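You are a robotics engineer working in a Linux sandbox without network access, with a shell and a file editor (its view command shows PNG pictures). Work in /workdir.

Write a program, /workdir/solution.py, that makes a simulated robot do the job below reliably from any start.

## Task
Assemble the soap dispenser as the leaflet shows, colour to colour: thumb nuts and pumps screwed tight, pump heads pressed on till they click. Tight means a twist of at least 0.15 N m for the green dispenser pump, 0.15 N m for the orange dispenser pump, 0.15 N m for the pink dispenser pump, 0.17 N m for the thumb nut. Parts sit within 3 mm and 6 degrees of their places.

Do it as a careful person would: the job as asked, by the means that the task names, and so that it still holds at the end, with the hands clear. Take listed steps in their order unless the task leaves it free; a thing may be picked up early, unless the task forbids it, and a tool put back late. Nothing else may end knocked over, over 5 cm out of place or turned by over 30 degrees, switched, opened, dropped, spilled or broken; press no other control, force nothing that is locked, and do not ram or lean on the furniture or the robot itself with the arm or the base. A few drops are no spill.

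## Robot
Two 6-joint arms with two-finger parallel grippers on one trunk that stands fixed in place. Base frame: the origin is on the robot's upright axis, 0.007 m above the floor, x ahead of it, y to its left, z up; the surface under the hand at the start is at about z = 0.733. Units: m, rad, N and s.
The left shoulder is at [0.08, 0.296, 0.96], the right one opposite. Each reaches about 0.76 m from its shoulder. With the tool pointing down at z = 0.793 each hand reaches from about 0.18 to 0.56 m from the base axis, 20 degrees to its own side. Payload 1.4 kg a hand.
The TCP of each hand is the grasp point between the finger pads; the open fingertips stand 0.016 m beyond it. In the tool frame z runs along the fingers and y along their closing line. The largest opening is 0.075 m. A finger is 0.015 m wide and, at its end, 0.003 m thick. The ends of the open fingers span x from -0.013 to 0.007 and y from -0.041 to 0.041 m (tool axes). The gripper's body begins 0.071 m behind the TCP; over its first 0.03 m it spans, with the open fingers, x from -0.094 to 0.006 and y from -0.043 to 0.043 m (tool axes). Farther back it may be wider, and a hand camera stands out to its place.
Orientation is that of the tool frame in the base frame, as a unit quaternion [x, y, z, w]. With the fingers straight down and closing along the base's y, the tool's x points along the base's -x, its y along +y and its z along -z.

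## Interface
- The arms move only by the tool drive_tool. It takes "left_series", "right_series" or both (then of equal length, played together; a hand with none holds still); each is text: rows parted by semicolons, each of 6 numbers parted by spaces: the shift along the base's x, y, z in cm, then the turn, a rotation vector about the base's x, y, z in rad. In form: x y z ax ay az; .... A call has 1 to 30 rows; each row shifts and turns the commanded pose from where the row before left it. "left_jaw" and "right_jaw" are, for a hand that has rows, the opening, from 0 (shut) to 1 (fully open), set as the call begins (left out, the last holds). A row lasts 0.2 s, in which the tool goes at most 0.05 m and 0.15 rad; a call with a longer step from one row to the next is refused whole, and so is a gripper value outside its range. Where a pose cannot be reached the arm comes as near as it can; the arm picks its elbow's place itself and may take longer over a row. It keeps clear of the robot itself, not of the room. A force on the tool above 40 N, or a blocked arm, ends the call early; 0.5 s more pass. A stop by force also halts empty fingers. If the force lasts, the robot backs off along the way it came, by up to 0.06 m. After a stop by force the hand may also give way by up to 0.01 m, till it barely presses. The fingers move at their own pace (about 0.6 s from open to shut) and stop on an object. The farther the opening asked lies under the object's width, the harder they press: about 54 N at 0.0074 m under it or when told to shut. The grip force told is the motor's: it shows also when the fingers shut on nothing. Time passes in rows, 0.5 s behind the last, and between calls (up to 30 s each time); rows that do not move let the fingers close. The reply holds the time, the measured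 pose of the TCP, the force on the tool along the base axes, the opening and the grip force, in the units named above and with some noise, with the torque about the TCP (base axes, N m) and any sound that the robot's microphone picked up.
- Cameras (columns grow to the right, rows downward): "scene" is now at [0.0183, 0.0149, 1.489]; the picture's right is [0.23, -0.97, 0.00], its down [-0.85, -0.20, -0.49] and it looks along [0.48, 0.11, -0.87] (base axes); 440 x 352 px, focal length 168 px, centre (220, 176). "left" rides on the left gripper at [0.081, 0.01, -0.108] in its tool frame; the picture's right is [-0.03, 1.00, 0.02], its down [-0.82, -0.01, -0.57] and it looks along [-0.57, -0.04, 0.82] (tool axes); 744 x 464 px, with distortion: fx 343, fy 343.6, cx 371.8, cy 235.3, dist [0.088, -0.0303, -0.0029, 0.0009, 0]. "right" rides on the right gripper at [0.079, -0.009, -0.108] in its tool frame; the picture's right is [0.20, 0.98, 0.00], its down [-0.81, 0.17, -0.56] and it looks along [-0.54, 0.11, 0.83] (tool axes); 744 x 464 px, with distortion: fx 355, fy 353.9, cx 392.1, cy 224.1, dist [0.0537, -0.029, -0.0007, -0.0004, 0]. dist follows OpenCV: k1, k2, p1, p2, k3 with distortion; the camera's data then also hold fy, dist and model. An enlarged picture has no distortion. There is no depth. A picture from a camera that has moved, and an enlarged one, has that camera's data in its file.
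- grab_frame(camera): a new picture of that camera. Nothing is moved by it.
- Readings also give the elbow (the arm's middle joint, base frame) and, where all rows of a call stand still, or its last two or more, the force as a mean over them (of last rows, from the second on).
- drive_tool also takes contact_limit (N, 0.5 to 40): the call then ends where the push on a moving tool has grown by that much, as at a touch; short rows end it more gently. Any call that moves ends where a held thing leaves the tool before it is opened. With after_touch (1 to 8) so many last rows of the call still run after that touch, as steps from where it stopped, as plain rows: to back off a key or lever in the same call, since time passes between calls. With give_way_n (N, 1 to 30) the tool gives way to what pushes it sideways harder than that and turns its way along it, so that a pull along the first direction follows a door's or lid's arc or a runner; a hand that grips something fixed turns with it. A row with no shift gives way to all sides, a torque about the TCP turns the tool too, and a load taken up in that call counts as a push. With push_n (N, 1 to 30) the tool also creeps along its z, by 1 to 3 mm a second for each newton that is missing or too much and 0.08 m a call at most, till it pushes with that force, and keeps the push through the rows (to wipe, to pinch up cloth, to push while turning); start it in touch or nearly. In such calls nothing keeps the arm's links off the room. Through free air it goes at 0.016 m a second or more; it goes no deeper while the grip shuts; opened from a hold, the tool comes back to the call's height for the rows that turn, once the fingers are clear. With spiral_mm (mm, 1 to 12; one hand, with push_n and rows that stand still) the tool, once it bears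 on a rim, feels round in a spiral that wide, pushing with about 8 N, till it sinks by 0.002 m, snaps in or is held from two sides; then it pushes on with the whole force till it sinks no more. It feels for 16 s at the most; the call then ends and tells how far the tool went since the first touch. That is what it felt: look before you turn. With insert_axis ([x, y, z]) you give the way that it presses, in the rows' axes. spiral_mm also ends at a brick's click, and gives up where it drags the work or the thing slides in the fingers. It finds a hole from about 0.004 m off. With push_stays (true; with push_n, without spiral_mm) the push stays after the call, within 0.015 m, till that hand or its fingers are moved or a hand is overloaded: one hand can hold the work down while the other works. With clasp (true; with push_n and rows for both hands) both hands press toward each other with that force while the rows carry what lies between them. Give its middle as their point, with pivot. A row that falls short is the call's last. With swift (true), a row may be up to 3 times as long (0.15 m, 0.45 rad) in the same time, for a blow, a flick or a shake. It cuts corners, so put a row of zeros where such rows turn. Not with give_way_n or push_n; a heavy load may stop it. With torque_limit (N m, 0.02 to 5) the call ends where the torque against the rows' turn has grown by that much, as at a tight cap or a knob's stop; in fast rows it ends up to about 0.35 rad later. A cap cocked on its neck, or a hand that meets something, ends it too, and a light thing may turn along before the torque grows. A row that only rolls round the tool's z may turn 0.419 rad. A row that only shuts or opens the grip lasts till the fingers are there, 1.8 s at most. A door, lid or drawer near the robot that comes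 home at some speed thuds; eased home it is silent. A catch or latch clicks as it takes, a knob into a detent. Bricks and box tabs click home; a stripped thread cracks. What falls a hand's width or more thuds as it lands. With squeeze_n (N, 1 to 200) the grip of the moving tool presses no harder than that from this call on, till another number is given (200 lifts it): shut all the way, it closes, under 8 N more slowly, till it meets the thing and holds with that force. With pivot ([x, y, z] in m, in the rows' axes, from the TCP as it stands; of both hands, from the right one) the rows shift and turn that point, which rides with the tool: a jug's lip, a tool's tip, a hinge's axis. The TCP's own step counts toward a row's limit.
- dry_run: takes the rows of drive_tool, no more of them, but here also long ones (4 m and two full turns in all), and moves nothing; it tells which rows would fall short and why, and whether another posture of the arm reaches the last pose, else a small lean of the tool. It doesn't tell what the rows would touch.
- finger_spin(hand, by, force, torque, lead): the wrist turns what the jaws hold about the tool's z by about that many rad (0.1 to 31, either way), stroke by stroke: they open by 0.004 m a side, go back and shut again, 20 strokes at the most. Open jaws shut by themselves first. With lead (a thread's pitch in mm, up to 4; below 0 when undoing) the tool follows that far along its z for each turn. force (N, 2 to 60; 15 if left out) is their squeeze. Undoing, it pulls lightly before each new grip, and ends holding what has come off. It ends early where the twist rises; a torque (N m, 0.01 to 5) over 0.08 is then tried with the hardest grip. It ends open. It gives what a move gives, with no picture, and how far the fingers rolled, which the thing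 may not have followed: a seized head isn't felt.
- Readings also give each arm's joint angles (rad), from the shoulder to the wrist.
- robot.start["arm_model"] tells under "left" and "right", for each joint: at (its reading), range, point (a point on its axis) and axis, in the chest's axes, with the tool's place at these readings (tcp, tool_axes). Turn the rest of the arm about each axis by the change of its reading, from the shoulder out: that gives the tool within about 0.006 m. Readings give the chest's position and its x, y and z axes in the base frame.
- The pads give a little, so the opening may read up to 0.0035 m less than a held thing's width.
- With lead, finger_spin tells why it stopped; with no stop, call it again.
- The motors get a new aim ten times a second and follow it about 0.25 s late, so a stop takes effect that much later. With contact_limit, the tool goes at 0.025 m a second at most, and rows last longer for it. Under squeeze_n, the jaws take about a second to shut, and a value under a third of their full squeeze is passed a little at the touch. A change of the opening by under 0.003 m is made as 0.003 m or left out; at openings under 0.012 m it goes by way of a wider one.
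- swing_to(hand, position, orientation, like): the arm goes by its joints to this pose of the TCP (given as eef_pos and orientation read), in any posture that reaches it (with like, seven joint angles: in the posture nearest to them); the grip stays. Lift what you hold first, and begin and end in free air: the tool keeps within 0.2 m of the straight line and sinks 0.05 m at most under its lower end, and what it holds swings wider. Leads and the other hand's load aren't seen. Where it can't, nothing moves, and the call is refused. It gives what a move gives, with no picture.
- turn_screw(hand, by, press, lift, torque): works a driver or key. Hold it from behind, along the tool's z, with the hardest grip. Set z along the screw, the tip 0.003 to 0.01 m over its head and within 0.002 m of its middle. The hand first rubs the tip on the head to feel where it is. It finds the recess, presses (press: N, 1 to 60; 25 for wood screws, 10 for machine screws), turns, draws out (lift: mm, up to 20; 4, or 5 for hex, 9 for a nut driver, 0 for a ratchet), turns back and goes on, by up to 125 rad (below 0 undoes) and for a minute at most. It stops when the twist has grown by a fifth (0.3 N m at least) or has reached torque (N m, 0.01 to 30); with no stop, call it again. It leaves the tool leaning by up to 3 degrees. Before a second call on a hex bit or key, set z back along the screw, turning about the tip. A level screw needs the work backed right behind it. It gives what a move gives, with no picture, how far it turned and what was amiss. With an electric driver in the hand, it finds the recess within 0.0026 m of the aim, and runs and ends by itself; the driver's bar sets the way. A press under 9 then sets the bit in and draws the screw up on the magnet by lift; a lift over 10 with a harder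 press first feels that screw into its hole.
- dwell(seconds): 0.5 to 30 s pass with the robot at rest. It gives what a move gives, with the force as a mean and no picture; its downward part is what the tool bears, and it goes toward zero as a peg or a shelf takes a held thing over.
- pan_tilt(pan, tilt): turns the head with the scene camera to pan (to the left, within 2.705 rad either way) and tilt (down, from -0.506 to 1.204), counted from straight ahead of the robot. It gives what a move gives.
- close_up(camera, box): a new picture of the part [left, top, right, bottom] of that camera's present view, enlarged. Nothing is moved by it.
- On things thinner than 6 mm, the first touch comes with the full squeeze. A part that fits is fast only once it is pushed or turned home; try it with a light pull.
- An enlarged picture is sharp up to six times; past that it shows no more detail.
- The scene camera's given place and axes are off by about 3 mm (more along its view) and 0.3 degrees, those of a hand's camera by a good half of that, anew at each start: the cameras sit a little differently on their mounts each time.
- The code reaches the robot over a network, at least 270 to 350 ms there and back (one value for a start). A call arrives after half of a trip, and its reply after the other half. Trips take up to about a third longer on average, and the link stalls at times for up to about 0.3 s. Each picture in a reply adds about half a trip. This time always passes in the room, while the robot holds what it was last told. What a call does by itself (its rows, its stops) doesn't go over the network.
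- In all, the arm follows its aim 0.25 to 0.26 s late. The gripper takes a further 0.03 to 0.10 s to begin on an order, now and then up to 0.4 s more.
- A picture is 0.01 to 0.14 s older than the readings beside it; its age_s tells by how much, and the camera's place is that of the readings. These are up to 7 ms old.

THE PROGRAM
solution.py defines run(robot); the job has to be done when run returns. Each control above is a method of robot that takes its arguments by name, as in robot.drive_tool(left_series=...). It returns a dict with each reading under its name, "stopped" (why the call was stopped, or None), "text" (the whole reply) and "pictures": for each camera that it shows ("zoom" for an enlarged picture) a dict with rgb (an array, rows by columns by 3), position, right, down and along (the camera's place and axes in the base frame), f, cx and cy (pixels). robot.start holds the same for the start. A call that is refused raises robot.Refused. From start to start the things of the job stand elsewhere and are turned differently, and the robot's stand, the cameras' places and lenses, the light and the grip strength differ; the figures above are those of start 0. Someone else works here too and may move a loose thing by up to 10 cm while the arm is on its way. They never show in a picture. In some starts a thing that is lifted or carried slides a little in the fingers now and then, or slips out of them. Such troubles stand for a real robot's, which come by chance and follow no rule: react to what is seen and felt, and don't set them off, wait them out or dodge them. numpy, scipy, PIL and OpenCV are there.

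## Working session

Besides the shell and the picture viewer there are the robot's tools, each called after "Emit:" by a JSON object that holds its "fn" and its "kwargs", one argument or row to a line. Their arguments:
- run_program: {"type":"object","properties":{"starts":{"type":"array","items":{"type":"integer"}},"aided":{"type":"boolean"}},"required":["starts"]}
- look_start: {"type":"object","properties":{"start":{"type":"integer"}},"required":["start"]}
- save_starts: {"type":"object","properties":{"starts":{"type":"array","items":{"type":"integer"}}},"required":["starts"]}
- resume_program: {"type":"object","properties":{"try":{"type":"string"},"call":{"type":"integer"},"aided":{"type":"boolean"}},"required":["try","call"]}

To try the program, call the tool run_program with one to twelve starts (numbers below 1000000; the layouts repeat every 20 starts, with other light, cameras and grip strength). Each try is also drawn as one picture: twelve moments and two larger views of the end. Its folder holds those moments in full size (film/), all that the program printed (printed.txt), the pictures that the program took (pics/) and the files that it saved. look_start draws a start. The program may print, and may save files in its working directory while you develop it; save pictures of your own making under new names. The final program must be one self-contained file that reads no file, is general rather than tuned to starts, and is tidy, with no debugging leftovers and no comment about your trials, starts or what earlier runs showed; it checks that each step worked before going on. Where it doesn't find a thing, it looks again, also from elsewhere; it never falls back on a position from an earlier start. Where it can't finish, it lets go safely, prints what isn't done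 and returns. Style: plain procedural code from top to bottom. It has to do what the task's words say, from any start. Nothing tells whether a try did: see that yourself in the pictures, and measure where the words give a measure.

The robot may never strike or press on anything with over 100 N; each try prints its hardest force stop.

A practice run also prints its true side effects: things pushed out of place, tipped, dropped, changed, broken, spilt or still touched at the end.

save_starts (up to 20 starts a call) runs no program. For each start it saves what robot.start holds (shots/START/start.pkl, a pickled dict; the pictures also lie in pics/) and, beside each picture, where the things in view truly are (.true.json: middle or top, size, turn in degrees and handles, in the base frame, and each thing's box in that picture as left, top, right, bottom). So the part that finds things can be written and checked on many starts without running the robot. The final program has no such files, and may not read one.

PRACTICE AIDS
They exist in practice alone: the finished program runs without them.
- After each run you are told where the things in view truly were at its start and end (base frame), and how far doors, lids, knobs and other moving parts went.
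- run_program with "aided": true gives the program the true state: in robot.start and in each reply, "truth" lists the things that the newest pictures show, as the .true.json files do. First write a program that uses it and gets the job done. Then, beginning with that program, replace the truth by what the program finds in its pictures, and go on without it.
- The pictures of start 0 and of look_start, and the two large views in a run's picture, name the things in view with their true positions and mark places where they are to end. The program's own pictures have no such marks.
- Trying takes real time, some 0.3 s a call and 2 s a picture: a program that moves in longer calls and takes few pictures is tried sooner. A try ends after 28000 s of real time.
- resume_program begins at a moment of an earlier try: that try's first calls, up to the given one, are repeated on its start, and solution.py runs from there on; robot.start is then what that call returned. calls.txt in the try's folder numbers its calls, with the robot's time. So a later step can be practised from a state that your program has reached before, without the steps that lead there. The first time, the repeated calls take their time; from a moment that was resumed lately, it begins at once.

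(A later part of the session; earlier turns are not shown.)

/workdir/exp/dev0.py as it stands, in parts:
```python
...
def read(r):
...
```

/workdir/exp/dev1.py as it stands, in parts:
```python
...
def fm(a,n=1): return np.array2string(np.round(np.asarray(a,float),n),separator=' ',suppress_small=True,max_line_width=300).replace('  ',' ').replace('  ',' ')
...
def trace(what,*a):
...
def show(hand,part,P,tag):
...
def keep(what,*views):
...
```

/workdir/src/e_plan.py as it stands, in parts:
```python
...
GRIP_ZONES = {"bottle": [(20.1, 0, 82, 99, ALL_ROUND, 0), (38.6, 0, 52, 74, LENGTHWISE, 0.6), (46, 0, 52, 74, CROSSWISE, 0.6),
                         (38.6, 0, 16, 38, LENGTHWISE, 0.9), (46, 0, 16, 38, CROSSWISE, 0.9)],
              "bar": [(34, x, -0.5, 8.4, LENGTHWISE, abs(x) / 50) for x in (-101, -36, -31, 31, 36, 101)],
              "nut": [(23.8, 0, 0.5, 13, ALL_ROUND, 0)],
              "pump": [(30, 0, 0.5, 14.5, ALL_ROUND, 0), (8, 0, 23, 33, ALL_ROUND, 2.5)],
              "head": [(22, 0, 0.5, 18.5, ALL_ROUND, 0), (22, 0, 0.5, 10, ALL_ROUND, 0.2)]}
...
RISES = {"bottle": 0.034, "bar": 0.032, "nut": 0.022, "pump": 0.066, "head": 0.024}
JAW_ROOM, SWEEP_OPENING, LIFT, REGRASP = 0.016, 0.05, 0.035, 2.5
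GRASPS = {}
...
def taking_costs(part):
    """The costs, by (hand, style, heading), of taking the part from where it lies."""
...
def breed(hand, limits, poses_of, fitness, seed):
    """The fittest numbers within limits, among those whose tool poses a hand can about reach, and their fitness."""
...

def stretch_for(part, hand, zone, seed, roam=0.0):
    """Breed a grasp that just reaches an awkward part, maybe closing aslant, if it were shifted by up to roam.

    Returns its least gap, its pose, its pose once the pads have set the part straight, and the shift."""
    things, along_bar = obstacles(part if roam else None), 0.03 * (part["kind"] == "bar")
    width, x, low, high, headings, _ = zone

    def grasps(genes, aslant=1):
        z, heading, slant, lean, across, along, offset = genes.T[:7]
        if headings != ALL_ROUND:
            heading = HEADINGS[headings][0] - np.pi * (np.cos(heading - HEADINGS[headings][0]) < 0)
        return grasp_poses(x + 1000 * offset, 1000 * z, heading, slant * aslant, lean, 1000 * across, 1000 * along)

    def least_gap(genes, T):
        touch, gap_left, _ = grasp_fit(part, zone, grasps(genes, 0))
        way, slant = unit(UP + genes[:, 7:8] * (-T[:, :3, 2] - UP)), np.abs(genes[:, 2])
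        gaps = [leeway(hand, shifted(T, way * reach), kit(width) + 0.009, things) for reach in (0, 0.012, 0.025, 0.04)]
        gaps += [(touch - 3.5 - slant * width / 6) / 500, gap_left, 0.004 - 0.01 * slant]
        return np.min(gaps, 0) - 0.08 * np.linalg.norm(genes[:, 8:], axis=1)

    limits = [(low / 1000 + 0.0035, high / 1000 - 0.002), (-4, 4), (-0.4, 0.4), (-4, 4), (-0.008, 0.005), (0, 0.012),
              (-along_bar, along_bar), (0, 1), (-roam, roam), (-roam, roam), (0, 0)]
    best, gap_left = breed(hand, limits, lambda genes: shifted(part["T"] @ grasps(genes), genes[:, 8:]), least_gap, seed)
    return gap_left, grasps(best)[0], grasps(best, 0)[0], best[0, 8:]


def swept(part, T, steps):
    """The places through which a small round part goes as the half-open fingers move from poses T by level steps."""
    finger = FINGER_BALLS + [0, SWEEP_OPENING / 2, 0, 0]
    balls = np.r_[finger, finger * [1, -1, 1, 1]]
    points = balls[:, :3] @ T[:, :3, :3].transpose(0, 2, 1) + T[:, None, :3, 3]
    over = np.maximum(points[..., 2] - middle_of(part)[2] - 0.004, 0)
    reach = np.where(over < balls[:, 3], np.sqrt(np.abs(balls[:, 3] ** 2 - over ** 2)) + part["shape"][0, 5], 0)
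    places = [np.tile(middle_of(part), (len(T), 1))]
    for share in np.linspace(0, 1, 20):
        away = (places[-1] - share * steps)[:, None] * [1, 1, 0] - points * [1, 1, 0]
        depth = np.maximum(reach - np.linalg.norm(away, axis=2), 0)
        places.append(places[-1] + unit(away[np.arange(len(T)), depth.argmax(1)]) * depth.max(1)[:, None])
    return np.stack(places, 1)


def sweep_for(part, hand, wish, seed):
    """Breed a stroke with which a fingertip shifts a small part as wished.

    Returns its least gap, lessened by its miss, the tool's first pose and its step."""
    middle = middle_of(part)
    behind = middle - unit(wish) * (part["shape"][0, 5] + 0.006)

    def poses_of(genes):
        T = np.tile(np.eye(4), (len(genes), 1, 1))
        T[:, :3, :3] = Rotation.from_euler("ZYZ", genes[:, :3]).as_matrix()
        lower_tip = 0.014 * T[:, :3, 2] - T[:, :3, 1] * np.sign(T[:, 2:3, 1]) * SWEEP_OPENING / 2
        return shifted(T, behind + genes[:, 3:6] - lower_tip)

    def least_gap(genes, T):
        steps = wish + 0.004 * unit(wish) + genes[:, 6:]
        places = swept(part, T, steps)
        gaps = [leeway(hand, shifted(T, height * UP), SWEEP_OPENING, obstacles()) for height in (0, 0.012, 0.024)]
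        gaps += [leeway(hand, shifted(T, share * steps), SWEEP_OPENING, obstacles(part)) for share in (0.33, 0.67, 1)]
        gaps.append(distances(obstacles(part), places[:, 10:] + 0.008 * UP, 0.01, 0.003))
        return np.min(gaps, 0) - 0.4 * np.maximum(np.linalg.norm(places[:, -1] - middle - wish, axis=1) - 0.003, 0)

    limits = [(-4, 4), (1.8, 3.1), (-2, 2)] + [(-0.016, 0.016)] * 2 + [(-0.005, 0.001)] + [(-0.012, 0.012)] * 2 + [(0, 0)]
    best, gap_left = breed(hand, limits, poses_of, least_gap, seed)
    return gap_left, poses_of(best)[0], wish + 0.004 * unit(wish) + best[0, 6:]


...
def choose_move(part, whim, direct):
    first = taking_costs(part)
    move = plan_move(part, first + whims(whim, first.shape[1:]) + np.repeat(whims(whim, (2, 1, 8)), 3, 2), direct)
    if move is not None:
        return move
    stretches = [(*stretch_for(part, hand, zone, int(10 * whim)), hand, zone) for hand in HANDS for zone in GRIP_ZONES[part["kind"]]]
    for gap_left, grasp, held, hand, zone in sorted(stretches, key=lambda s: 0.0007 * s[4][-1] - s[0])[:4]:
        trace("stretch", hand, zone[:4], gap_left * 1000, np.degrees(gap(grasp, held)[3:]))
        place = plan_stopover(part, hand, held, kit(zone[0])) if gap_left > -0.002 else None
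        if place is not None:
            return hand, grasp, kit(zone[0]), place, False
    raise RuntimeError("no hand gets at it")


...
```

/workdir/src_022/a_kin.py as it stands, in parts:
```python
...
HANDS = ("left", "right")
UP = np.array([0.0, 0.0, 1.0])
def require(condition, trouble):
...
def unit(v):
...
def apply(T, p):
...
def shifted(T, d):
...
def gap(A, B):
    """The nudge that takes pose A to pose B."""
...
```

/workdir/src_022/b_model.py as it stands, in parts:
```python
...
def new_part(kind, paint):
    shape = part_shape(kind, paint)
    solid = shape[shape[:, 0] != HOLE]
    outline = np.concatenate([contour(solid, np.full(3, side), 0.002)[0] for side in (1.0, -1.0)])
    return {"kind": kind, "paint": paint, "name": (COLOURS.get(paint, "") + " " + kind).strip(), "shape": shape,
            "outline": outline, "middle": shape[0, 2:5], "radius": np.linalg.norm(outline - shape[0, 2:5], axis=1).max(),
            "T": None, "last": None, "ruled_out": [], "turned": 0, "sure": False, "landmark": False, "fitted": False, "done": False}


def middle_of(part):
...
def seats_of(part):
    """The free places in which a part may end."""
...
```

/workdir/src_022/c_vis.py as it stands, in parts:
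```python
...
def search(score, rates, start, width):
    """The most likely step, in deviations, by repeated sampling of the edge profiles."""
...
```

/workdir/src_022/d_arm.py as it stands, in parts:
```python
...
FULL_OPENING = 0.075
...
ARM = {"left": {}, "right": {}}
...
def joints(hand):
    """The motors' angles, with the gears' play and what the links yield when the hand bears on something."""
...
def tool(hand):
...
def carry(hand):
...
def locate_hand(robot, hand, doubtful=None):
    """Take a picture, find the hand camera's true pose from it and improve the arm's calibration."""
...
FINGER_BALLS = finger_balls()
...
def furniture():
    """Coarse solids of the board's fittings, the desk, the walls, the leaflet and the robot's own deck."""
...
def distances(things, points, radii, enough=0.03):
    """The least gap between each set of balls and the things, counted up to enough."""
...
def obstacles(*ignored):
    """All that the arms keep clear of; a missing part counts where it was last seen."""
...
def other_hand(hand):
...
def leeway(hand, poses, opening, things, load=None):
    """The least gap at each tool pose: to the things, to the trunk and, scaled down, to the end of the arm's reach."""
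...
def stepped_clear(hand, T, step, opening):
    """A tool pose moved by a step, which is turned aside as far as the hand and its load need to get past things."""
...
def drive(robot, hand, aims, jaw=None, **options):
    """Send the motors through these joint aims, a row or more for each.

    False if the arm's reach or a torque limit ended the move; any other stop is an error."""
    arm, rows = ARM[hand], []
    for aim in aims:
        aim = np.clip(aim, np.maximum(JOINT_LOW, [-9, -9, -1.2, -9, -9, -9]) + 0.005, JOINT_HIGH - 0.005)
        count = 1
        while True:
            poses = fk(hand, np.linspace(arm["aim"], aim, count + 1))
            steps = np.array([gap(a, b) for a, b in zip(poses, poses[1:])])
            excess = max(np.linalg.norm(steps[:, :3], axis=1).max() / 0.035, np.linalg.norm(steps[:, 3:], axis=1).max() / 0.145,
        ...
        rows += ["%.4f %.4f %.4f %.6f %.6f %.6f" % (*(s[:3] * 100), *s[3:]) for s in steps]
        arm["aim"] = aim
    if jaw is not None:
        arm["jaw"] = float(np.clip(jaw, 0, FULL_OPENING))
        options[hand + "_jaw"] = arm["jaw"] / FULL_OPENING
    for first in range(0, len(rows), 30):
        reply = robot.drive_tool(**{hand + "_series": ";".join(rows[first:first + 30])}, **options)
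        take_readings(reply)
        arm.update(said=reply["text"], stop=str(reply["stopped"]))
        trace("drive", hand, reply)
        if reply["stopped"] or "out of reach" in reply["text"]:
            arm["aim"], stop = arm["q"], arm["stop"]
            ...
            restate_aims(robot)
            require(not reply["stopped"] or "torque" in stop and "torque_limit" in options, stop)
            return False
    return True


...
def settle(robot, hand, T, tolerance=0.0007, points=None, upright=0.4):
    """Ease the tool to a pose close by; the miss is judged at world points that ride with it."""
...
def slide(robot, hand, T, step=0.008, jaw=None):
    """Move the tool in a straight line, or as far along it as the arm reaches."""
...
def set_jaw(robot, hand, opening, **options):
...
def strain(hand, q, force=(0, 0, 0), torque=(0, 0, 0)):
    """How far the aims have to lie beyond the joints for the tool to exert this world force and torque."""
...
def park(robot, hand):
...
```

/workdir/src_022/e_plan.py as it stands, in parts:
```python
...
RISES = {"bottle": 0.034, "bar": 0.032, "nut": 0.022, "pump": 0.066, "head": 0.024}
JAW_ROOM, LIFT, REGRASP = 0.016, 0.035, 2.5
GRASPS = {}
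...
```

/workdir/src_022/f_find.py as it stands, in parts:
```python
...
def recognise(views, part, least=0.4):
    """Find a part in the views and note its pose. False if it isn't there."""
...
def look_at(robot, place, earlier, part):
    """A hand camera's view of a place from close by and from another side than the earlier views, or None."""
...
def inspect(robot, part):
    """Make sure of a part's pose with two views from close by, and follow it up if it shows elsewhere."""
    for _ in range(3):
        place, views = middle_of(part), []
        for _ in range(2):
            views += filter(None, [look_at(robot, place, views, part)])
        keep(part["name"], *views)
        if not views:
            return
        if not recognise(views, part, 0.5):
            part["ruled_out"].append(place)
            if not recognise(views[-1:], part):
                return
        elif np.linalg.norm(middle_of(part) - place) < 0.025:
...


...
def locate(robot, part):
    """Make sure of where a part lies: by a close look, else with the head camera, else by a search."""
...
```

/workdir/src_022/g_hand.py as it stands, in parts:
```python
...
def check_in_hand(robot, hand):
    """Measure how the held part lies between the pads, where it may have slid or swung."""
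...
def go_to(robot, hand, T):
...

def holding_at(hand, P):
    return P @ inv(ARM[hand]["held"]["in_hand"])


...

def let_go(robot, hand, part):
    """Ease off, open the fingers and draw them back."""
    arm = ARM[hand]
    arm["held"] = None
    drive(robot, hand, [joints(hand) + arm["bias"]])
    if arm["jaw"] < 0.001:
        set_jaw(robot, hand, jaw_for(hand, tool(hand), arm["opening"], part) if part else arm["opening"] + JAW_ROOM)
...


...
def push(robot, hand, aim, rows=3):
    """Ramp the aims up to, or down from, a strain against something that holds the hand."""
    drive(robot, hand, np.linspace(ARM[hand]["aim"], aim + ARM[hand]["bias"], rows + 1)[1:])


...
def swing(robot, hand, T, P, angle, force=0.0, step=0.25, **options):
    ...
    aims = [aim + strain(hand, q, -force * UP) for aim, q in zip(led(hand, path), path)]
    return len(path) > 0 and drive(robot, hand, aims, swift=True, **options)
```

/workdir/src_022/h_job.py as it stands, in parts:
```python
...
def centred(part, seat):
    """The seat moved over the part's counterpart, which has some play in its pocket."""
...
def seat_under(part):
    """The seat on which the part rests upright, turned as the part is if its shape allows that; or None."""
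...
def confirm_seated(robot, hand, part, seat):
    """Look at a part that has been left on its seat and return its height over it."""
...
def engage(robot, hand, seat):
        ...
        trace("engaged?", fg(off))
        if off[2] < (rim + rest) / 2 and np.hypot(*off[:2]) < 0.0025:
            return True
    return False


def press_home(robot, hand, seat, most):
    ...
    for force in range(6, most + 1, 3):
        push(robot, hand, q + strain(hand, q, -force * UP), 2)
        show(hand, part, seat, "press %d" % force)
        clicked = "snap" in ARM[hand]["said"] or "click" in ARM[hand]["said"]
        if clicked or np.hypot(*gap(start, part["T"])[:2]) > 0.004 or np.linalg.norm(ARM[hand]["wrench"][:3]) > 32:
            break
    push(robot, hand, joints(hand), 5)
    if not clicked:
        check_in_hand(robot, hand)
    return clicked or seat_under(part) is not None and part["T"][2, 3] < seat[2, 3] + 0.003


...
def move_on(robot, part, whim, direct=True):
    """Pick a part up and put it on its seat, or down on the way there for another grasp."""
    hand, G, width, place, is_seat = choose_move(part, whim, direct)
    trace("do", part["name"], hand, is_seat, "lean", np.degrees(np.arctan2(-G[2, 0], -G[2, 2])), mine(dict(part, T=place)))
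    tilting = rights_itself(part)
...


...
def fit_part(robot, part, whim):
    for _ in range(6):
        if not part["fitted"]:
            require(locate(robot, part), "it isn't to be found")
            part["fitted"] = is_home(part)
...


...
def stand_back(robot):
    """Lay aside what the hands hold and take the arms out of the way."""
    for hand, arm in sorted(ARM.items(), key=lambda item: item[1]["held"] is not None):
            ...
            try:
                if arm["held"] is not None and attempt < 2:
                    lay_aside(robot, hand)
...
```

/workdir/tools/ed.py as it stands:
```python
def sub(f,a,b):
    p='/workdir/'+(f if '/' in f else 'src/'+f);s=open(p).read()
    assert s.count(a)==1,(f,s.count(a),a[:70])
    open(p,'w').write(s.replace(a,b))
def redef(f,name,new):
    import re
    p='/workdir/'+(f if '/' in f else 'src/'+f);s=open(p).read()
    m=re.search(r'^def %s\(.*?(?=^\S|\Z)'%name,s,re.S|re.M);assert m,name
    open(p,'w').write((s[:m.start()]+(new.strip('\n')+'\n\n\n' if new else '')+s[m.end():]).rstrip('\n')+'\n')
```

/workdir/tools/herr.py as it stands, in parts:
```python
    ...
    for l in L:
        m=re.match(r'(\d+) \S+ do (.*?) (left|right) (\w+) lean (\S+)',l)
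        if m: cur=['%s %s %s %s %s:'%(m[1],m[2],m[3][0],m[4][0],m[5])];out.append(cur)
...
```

```bash
cd /workdir/tools; cat dry.py | cut -c1-250; cat stress.py | cut -c1-250; sed -n '/^def take_readings/,/^def /p;/^def restate_aims/,/^def /p;/^def carry(/,/^def /p;/^def park/,/^def /p' ../src/d_arm.py
```

```text
import dv,sys,os
from dv import *
S={}
class R:
    Refused=KeyError
    def drive_tool(s,**k):
        h='left' if 'left_series' in k else 'right';A=ARM[h]
        q=np.clip(A['q'],A['aim']-FRICTION,A['aim']+FRICTION);A['moved']=q-A['q'];A['q']=q;S['n']+=1
        if h+'_jaw' in k: A['opening']=k[h+'_jaw']*.075 or S['w']
        carry(h);stop=None
        if 'torque_limit' in k:
            S['t']+=1
            if sys._getframe(3).f_locals['turned']>(34 if S['p']['kind']=='nut' else 13): stop='torque';A['q']=q=q-A['moved']
        c=distances(obstacles(A['held'],S['p']),*arm_balls(h,q[None],A['opening']))[0]
        if c<-.001 and not(A['jaw']==0 and A['held'] is None) and not(S['p'] and S['p']['fitted'] and h+'_jaw' in k) and sys._getframe(3).f_code.co_name not in('lower_into','<lambda>','engage','press_home','put_on_seat','turn_by_strokes'): print('  H
        return dict(text='snap',stopped=stop)
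og=dv.grip;opk=dv.peck
def grip(r,h,p,w,f=200): S['w']=w;og(r,h,p,w,f)
def tr(w,*a):
    if w=='plan': S['plan']='%.1f %.1f'%(a[1],a[3])
    if w=='do' and (not a[2] or sum(map(float,S['plan'].split()))>4): print(' ',a[0],a[1],'lean %.0f'%a[4],S['plan'],'' if a[2] else 'via '+a[5])
    if w=='stretch': print('  stretch',a[0],a[1],fm(a[2]),fm(a[3]))
    if w=='watch': S.setdefault('watch',[]).append('%s%.1f'%(S['p']['kind'][0],a[1]))
    if w=='early' and a[2]>a[1]+1.5: print('  early',a[0],'%.1f %.1f'%a[1:])
ofp=dv.fit_part;ofe=dv.fetch_early;ops=dv.plan_strokes
def fit_part(r,p,w): S['p']=p;ofp(r,p,w)
def fetch_early(r,p,w): S['p']=p;ofe(r,p,w)
def plan_strokes(*a):
    r=ops(*a)
    if not r or r[3]<1.2: print('    strokes',a[0]['name'],r and (r[0],round(np.degrees(r[3])),round(np.degrees(np.arctan2(-r[1][2,0],-r[1][2,2])))))
    return r
def recognise(v,p,*a): p['sure']=True;return True
N=lambda *a,**k:None
dv.__dict__.update(grip=grip,trace=tr,fit_part=fit_part,fetch_early=fetch_early,plan_strokes=plan_strokes,show=N,keep=N,save_state=N,weigh_pixels=N,survey=N,restate_aims=N,coverage=lambda *a:1,recognise=recognise,judge=lambda v,p,T,*a:(1,1,T),
  align=lambda *a,**k:dict(found=.8,score=.4,far=0,count=99),hand_views=lambda r,h,p:(dict(T=true_camera(h,CALIBRATION['x'])),[{}]),peck=lambda r,h,T:(opk(r,h,T),slide(r,h,shifted(T,-.004*UP))),locate_hand=lambda r,h,p=None:dict(T=true_camera(h,CALIB
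tk,wk=dv.take_readings,dv.wake
def setup(n):
    dv.take_readings,dv.wake=tk,wk;fake_world(n);dv.take_readings=dv.wake=N;S.update(n=0,t=0,p=None)
    f=[f for f in sorted(glob.glob('/workdir/runs/*/state_seen.pkl')) if int(f.split('start')[1].split('/')[0])%20==n]
    P=WORLD['parts']
    if f:
        W=pickle.load(open(f[-1],'rb'))[0];P=[dict(p,T=pose(p['T'][:3,3]*WORLD['size']/W['size'],p['T'][:3,:3])) for p in W['parts'] if p['T'] is not None]
    WORLD['parts']=[]
    for p in P:
        if all(np.linalg.norm((p['T']-o['T'])[:3,3])>.01 for o in WORLD['parts']): WORLD['parts'].append(dict(new_part(p['kind'],p['paint']),T=p['T'],sure=True))
    for h in HANDS: ARM[h]['rest']=rest_posture(h)
for n in map(int,sys.argv[1:]):
    setup(n);t=time.time();print('==',n,len(WORLD['parts']));dv.run(R());print('  watch',*S.pop('watch',[]),'calls',S['n'],'%.0fs'%(time.time()-t),flush=True)
import sys;A=sys.argv[1:];sys.argv=sys.argv[:1]
from dry import *
rng=np.random.default_rng(int(A[0]));LOGS=[]
dv.trace=lambda w,*a: LOGS.append('%.1f'%a[2]) if w=='stretch' else None
for it in range(int(A[1])):
    n=it%20;setup(n);kind=STEPS[rng.integers(5)] if len(A)<3 else A[2]
    for p in WORLD['parts']:
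        if STEPS.index(p['kind'])<STEPS.index(kind): p.update(T=seats_of(p)[0],fitted=True)
    P=parts_of(kind)
    if not P: continue
    p=P[rng.integers(len(P))];T0=p['T'];R=resting_poses(p)
    for k in range(200):
        a=rng.uniform(0,7);xy=T0[:3,3]*[1,1,0]+rng.uniform(.03,.1)*np.array([np.cos(a),np.sin(a),0])
        Q=R[0 if rng.random()<.5 or kind=='bar' else rng.integers(len(R))];Q=spin(rng.uniform(0,7) if kind!='bar' else rng.normal()*.4)@Q
        on=abs(xy[0])<kit(289) and kit(-204)<xy[1]<kit(94)
        p['T']=shifted(Q,xy+UP*(0 if on else kit(DESK_Z)))
        if kind=='bar' and k%2: p['T']=shifted(p['T'],kit([0,0,11.7]))
        if xy[1]>-.22 and distances(obstacles(p),apply(p['T'],p['outline'])[None],0.)[0]>-.0008: break
    t=time.time();LOGS.clear()
    try: m=choose_move(p,0,True);r='seat' if m[4] else 'via'
    except RuntimeError as e: r='FAIL'
    print(r,n,kind,mine(p),LOGS,'%.0fs'%(time.time()-t),flush=True)
    if r=='FAIL': pickle.dump((n,WORLD,WORLD['parts'].index(p) if 0 else [q is p for q in WORLD['parts']].index(True)),open('/tmp/fail_%s_%d.pkl'%(A[0],it),'wb'))
def take_readings(reply):
    for hand, arm in ARM.items():
        q = (np.delete(reply[hand + "_joint angles"], 2) - JOINT_ZERO) * JOINT_SIGN[hand]
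        T = pose(reply[hand + "_eef_pos"], Rotation.from_quat(reply[hand + "_orientation"]).as_matrix())
        weights = np.array([6, 6, 6, 1, 1, 1])
        A = np.r_[jacobian(hand, q) * weights[:, None], np.eye(6)]
        q = q + np.linalg.lstsq(A, np.r_[gap(fk(hand, q), T) * weights, np.zeros(6)], rcond=None)[0]
        moved = q - arm.get("q", q)
        arm.update(q=q, moved=moved, play=np.clip(arm["play"] - moved, -PLAY, PLAY), travel=arm["travel"] + np.abs(moved),
                   opening=reply[hand + "_opening"], wrench=np.r_[reply[hand + "_ft_force"], reply[hand + "_moment"]])
        carry(hand)


def carry(hand):
def carry(hand):
    part = ARM[hand]["held"]
    if part is not None:
        part["T"] = tool(hand) @ part["in_hand"]


def wake(robot):
def restate_aims(robot):
    """A stop resets both hands' commanded poses, from which all rows count; set them anew."""
    for hand, arm in ARM.items():
        T = fk(hand, arm["aim"])
        try:
            take_readings(robot.swing_to(hand=hand, position=T[:3, 3].tolist(),
                                         orientation=Rotation.from_matrix(T[:3, :3]).as_quat().tolist(),
                                         like=np.insert(arm["aim"] * JOINT_SIGN[hand] + JOINT_ZERO, 2, 0).tolist()))
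        except robot.Refused as refusal:
            trace("refused", hand, refusal)
            arm["aim"] = arm["q"]


def drive(robot, hand, aims, jaw=None, **options):
def park(robot, hand):
    goal = ARM[hand]["rest"]
    return np.abs(goal - joints(hand)).max() < 0.15 or travel(robot, hand, goal)


def calibrate(robot, hand):
```

```bash
cd /workdir/tools; python3 - <<'E'
from ed import *
# sweep planning
sub('e_plan.py','JAW_ROOM, SWEEP_OPENING, LIFT, REGRASP = 0.016, 0.05, 0.035, 2.5','JAW_ROOM, LIFT, REGRASP = 0.016, 0.035, 2.5')
sub('e_plan.py','''        gaps += [(touch - 3.5 - slant * width / 6) / 500, gap_left, 0.004 - 0.01 * slant]
''','''        gaps += [(touch - 3.5 - slant * width / 6) / 500, gap_left, 0.004 - 0.01 * slant]
        if roam:
            gaps.append(room_to_slide(part, middle_of(part) + np.linspace(genes[:, 8:], 0, 4, False, axis=1)))
''')
sub('e_plan.py','def stretch_for(','''def room_to_slide(part, places):
    """How far a small part stays from other things, and from the edge of its top, along each row of places."""
    feet = places[:, -1:] * [1, 1, 0] + UP * (apply(part["T"], part["outline"])[:, 2].min() - 0.008)
    return np.minimum(distances(obstacles(part), places + 0.008 * UP, 0.01), -distances(furniture(), feet, 0.0) - 0.004)


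def stretch_for(''')
sub('e_plan.py','''def swept(part, T, steps):
    """The places through which a small round part goes as the half-open fingers move from poses T by level steps."""
    finger = FINGER_BALLS + [0, SWEEP_OPENING / 2, 0, 0]''','''def swept(part, T, opening, steps):
    """The places through which a small round part goes as the fingers move from poses T by level steps."""
    finger = FINGER_BALLS + [0, opening / 2, 0, 0]''')
redef('e_plan.py','sweep_for','''
def sweep_for(part, hand, opening, wish, seed):
    """Breed a stroke with which a fingertip shifts a small part as wished.

    Returns its least gap, lessened by its miss, the tool's first pose and its step."""
    middle, step = middle_of(part), wish + 0.004 * unit(wish)
    behind = middle - unit(wish) * (part["shape"][0, 5] + 0.006)

    def poses_of(genes):
        T = np.tile(np.eye(4), (len(genes), 1, 1))
        T[:, :3, :3] = Rotation.from_euler("ZYZ", genes[:, :3]).as_matrix()
        lower_tip = 0.014 * T[:, :3, 2] - T[:, :3, 1] * np.sign(T[:, 2:3, 1]) * opening / 2
        return shifted(T, behind + genes[:, 3:6] - lower_tip)

    def least_gap(genes, T):
        steps = step + genes[:, 6:]
        places = swept(part, T, opening, steps)
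        gaps = [leeway(hand, shifted(T, height * UP), opening, obstacles()) for height in (0, 0.012, 0.024)]
        gaps += [leeway(hand, shifted(T, share * steps), opening, obstacles(part)) for share in (0.33, 0.67, 1)]
        miss = np.linalg.norm(places[:, -1] - middle - wish, axis=1) / np.linalg.norm(wish)
        return np.min(gaps + [room_to_slide(part, places[:, 10:])], 0) - 0.01 * np.maximum(miss - 0.2, 0)

    limits = [(-4, 4), (1.8, 3.1), (-2, 2)] + [(-0.016, 0.016)] * 2 + [(-0.005, 0.001)] + [(-0.012, 0.012)] * 2 + [(0, 0)]
    best, gap_left = breed(hand, limits, poses_of, least_gap, seed)
    return gap_left, poses_of(best)[0], step + best[0, 6:]


def plan_sweep(part, whim):
    """The first pose, step, hand and opening of a stroke that brings a cornered nut or head within grasp; or None."""
    if part["kind"] not in ("nut", "head") or np.isfinite(taking_costs(part)).any():
        return None
    zone, seed = GRIP_ZONES[part["kind"]][0], int(10 * whim)
    now = max(stretch_for(part, hand, zone, seed)[0] for hand in HANDS)
    if now > 0.0012:
        return None
    wishes = [stretch_for(part, hand, zone, seed, 0.04) for hand in HANDS]
    strokes = [(*sweep_for(part, hand, opening, wish + 0.003 * unit(wish), seed), hand, opening) for then, _, _, wish in wishes
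               if then > max(now, -0.003) and np.linalg.norm(wish) > 0.003 for hand in HANDS for opening in (0.002, FULL_OPENING)]
    trace("sweeps", now * 1000, *[fm(np.r_[w[0], w[3][:2]] * 1000) for w in wishes], *["%s %.3f %.1f" % (*s[3:], s[0] * 1000) for s in strokes])
    best = max(strokes, key=lambda stroke: stroke[0], default=[-1])
    return best[1:] if best[0] > max(min(now, 0) - 0.001, -0.004) else None
''')
sub('e_plan.py','for gap_left, grasp, held, hand, zone in sorted(stretches, key=lambda s: 0.0007 * s[4][-1] - s[0])[:4]:','for gap_left, grasp, held, _, hand, zone in sorted(stretches, key=lambda s: 0.0007 * s[5][-1] - s[0])[:4]:')
sub('g_hand.py','def holding_at(','''def sweep(robot, part, T, step, hand, opening):
    """Set a fingertip down beside a part and push the part along."""
    require(park(robot, other_hand(hand)), "the other arm can't make way")
    set_jaw(robot, hand, opening)
    above = shifted(T, 0.016 * UP)
    go_to(robot, hand, stepped_clear(hand, above, 0.03 * UP, opening))
    for goal in (above, T):
        locate_hand(robot, hand, part)
        slide(robot, hand, goal, 0.005)
        require(settle(robot, hand, goal, 0.0012, upright=1) < 0.005, "the finger doesn't get behind it")
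    part.update(T=shifted(part["T"], 0.8 * step), sure=False, landmark=False)
    slide(robot, hand, shifted(T, step), 0.002)
    settle(robot, hand, shifted(T, step), 0.0025)
    slide(robot, hand, stepped_clear(hand, tool(hand), 0.045 * UP, opening))


def holding_at(''')
sub('h_job.py','''    hand, G, width, place, is_seat = choose_move(part, whim, direct)
''','''    for _ in range(3):
        stroke = plan_sweep(part, whim)
        if stroke is None:
            break
        sweep(robot, part, *stroke)
        require(locate(robot, part), "it isn't to be found")
    hand, G, width, place, is_seat = choose_move(part, whim, direct)
''')
# clicks
sub('b_model.py','"T": None, "last": None, "ruled_out": [], "turned": 0, "sure": False, "landmark": False, "fitted": False, "done": False}',
 '"T": None, "last": None, "ruled_out": [], "turned": 0,\n            "sure": False, "landmark": False, "fitted": False, "clicked": False, "done": False}')
sub('d_arm.py','''reply[hand + "_moment"]])
        carry(hand)
''','''reply[hand + "_moment"]])
        carry(hand)
        if arm["held"] is not None and arm["held"]["kind"] == "head" and re.search("heard.*(snap|click)", reply["text"]):
            arm["held"]["clicked"] = True
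''')
sub('d_arm.py','def drive(robot, hand, aims, jaw=None, **options):','def drive(robot, hand, aims, jaw=None, limit="reach", **options):')
sub('d_arm.py',"False if the arm's reach or a torque limit ended the move; any other stop is an error.","False if the arm's reach or the named limit (force or torque) ended the move; any other stop is an error.")
sub('d_arm.py','''arm.update(said=reply["text"], stop=str(reply["stopped"]))''','''arm["stop"] = str(reply["stopped"])''')
sub('d_arm.py','require(not reply["stopped"] or "torque" in stop and "torque_limit" in options, stop)','require(not reply["stopped"] or limit in stop, stop)')
sub('g_hand.py','return len(path) > 0 and drive(robot, hand, aims, swift=True, **options)','return len(path) > 0 and drive(robot, hand, aims, limit="torque", swift=True, **options)')
sub('g_hand.py','''    drive(robot, hand, np.linspace(ARM[hand]["aim"], aim + ARM[hand]["bias"], rows + 1)[1:])''','''    return drive(robot, hand, np.linspace(ARM[hand]["aim"], aim + ARM[hand]["bias"], rows + 1)[1:], limit="force")''')
sub('h_job.py','''        push(robot, hand, q + strain(hand, q, -force * UP), 2)
        show(hand, part, seat, "press %d" % force)
        clicked = "snap" in ARM[hand]["said"] or "click" in ARM[hand]["said"]
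        if clicked or np.hypot(*gap(start, part["T"])[:2]) > 0.004 or np.linalg.norm(ARM[hand]["wrench"][:3]) > 32:
            break
    push(robot, hand, joints(hand), 5)
    if not clicked:
        check_in_hand(robot, hand)
    return clicked or seat_under''','''        slipping = np.hypot(*gap(start, part["T"])[:2]) > 0.004
        if part["clicked"] or slipping or np.linalg.norm(ARM[hand]["wrench"][:3]) > 32:
            break
        if not push(robot, hand, q + strain(hand, q, -force * UP), 2):
            break
        show(hand, part, seat, "press %d" % force)
    push(robot, hand, joints(hand), 5)
    if not part["clicked"]:
        check_in_hand(robot, hand)
    return part["clicked"] or seat_under''')
sub('h_job.py','''        if off[2] < (rim + rest) / 2 and np.hypot(*off[:2]) < 0.0025:
''','''        askew = part["kind"] == "head" and abs(off[5]) > 0.045 + 0.005 * attempt
        if part["clicked"] or off[2] < (rim + rest) / 2 and np.hypot(*off[:2]) < 0.0025 and not askew:
''')
sub('h_job.py','''    let_go(robot, hand, part)
    confirm_seated(robot, hand, part, seat)


def turn_by''','''    let_go(robot, hand, part)
    if not part["clicked"]:
        confirm_seated(robot, hand, part, seat)


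def turn_by''')
sub('h_job.py','''    for _ in range(6):
        if not part["fitted"]:
            require''','''    for _ in range(7):
        if part["clicked"]:
            part.update(T=centred(part, seats_of(part)[0]), fitted=True)
        if not part["fitted"]:
            require''')
sub('h_job.py','''                if arm["held"] is not None and attempt < 2:''','''                if arm["held"] is not None and not arm["held"]["clicked"] and seat_under(arm["held"]) is None and attempt < 2:''')
sub('h_job.py','"""Lay aside what the hands hold and take the arms out of the way."""','"""Lay aside what the hands hold, unless it is on its seat, and take the arms out of the way."""')
# third look
sub('f_find.py','''        for _ in range(2):
            views += filter(None, [look_at(robot, place, views, part)])
        keep(part["name"], *views)
        if not views:
            return
        if not recognise(views, part, 0.5):
            part["ruled_out"].append(place)
            if not recognise(views[-1:], part):
                return''','''        for count in range(3):
            views += filter(None, [look_at(robot, place, views, part)])
            if count and views:
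                keep(part["name"], *views[-2:])
            if count and views and recognise(views[-2:], part, 0.56 - 0.07 * count):
                break
        views = views[-2:]
        if not views:
            return
        if part["T"] is None:
            part["ruled_out"].append(place)
            if not recognise(views[-1:], part):
                return''')
E
grep -n 'said' ../src/*.py; head -14 ../src/a_kin.py; grep -h 'SAID' ../runs/02*/trace.txt ../runs/019*/trace.txt | cut -d' ' -f3- | sed -E 's/[0-9.]+/N/g; s/left|right/H/g' | cut -c1-150 | sort | uniq -c | sort -rn | head -20
```

```text
import functools
import itertools

import cv2
import numpy as np
from scipy.spatial import ConvexHull
from scipy.spatial.transform import Rotation

HANDS = ("left", "right")
UP = np.array([0.0, 0.0, 1.0])


def require(condition, trouble):
    if not condition:
    177 SAID stopped in row N (H hand): the torque grew by the amount asked; the commanded pose is now the measured one
     55 SAID stops so far: N, the hardest at N N
     26 SAID the H tool went since the first touch: [N, N, -N]
     26 SAID heard: snap
     17 SAID H hand out of reach, approached as far as the arm can: row N (row N: the arm can't take that pose from this posture; short by N m and N rad)
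     12 SAID the H tool went since the first touch: [-N, N, -N]
     10 SAID the H tool went since the first touch: [-N, -N, -N]
      7 SAID the H tool went since the first touch: [N, N, N]
      6 SAID the H tool went since the first touch: [N, -N, -N]
      4 SAID the H tool went since the first touch: [-N, N, N]
      3 SAID stopped in row N (H hand): the force on the tool passed its limit at N N (the readings are from after the stop); the commanded pose is now the me
      2 SAID the H tool went since the first touch: [N, N, -N] | stopped in row N (H hand): it sank and bears again, or is held from two sides; the commanded 
      2 SAID stopped in row N (H hand): the held thing H the tool; the commanded pose is now the measured one
      2 SAID heard: thud
      2 SAID H hand out of reach, approached as far as the arm can: row N (row N: the arm would meet the other arm; short by N m and N rad)
      1 SAID the H tool went since the first touch: [N, N, -N] | heard: snap | stopped in row N (H hand): it sank and bears again, or is held from two sides; 
      1 SAID the H tool went since the first touch: [N, -N, N]
      1 SAID the H tool went since the first touch: [-N, -N, -N] | heard: snap | stopped in row N (H hand): it sank and bears again, or is held from two sides
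      1 SAID stops so far: N, the hardest at N N | stopped in row N (H hand): the force on the tool passed its limit at N N (the readings are from after the s
      1 SAID heard: snap | stops so far: N, the hardest at N N
```

```bash
cd /workdir/tools; python3 - <<'E'
from ed import *
sub('d_arm.py','re.search("heard.*(snap|click)", reply["text"])','("snap" in reply["text"] or "click" in reply["text"])')
sub('tools/dry.py',"        return dict(text='snap',stopped=stop)","        if sys._getframe(3).f_code.co_name=='press_home': A['held']['clicked']=True\n        return dict(text='snap',stopped=stop)")
sub('tools/dry.py',"    if w=='stretch':","    if w in('sweeps','TROUBLE'): print(' ',w,*a)\n    if w=='stretch':")
sub('tools/dry.py',"show=N,keep=N,","show=N,overview=N,keep=N,")
E
(python3 dry.py 9 6 | cut -c1-200 > /tmp/d1.txt &  python3 dry.py 15 13 | cut -c1-200 > /tmp/d2.txt; wait); cat /tmp/d1.txt /tmp/d2.txt
```

```text
== 9 12
  sweeps -0.5919505365787574 [ 1.4 -6.9 14.1] [ -3. -40. -36.3] left 0.002 -0.1 left 0.075 1.3 right 0.002 -1.4 right 0.075 0.9
  stretch left (23.8, 0, 0.5, 13) 2.1 [-7.4 3.5 -0. ]
  nut left lean 52 9.0 4.2 via [-218.6 17.  9.4] yaw -15 tilt 0.0
  pink pump right lean 70 5.8 0.4 
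  HIT -2.6 pink head ['set_jaw', 'let_go', 'put_on_seat']
The dispenser is assembled.
  watch b3.2 b2.0 b2.6 b1.8 n4.5 n3.4 p2.1 p3.6 p3.5 h5.1 h4.2 h4.2 calls 638 121s
== 6 12
  HIT -1.9 orange head ['set_jaw', 'let_go', 'put_on_seat']
The dispenser is assembled.
  watch b2.4 b2.9 b2.3 b1.6 n3.0 n5.9 p4.4 p2.6 p1.6 h1.9 h4.1 h4.3 calls 582 46s
== 15 12
  stretch left (23.8, 0, 0.5, 13) 3.8 [-1.4 0.3 0. ]
  nut left lean 56 9.0 4.3 via [ 43.9 -147.3 9.2] yaw 90 tilt 0.0
  green head left lean 30 0.7 2.9 via [-206.5 20.8 10.2] yaw 120 tilt 0.0
  pink head left lean 0 0.3 3.3 via [-221.7 -110.1 10.2] yaw -105 tilt 0.0
The dispenser is assembled.
  watch b3.2 b1.8 b1.8 b1.6 n1.7 n3.7 p4.7 p2.1 p3.5 h1.8 h4.8 h4.4 calls 644 86s
== 13 12
The dispenser is assembled.
  watch b2.3 b1.6 b2.3 b1.7 n2.5 n6.0 p4.5 p2.5 p2.7 h2.0 h3.7 h3.8 calls 572 64s
```

```bash
cd /workdir/tools; python3 reg.py '019*' | cut -c1-150; cd ..; cat src/*.py exp/dev1.py > solution.py; python3 -c "import ast;ast.parse(open('solution.py').read())"; df -h /workdir | tail -1
```

```text
130 checked
101 11 survey orange head sure=0 [ 4.5 69.7 8.8] yaw -41 tilt 90.0 TRUE [ 4. 65. 10.] yaw -90 tilt 0
109 11 survey orange head sure=0 [-216.4 -162.3 10.3] yaw 63 tilt 180.0 TRUE [-216. -162.3 9.8] yaw -107 tilt 0
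109 11 survey nut sure=0 
109 227 pink b pink bottle sure=0 [69.7 0.4 48.9] yaw -3 tilt 0.0 TRUE [65.3 -2.7 54. ] yaw -1 tilt 4
109 280 pink b pink bottle sure=0 [72.9 -1.1 48.8] yaw -3 tilt 0.0 TRUE [65.3 -2.7 54. ] yaw -1 tilt 4
114 9 survey nut sure=0 [50.2 99. -0.6] yaw 61 tilt 90.0 TRUE [ 48.9 101.6 1. ] yaw -164 tilt 38
114 34 nut nut sure=0 [115.1 1.5 101.6] yaw 0 tilt 0.0 TRUE [167.7 -40.8 8. ] yaw -159 tilt 0
114 41 nut nut sure=0 [49.8 98.9 -0.9] yaw 78 tilt 83.7 TRUE [ 48.9 101.6 1. ] yaw -164 tilt 38
/dev/vda        252G   15G   67G  18% /
```

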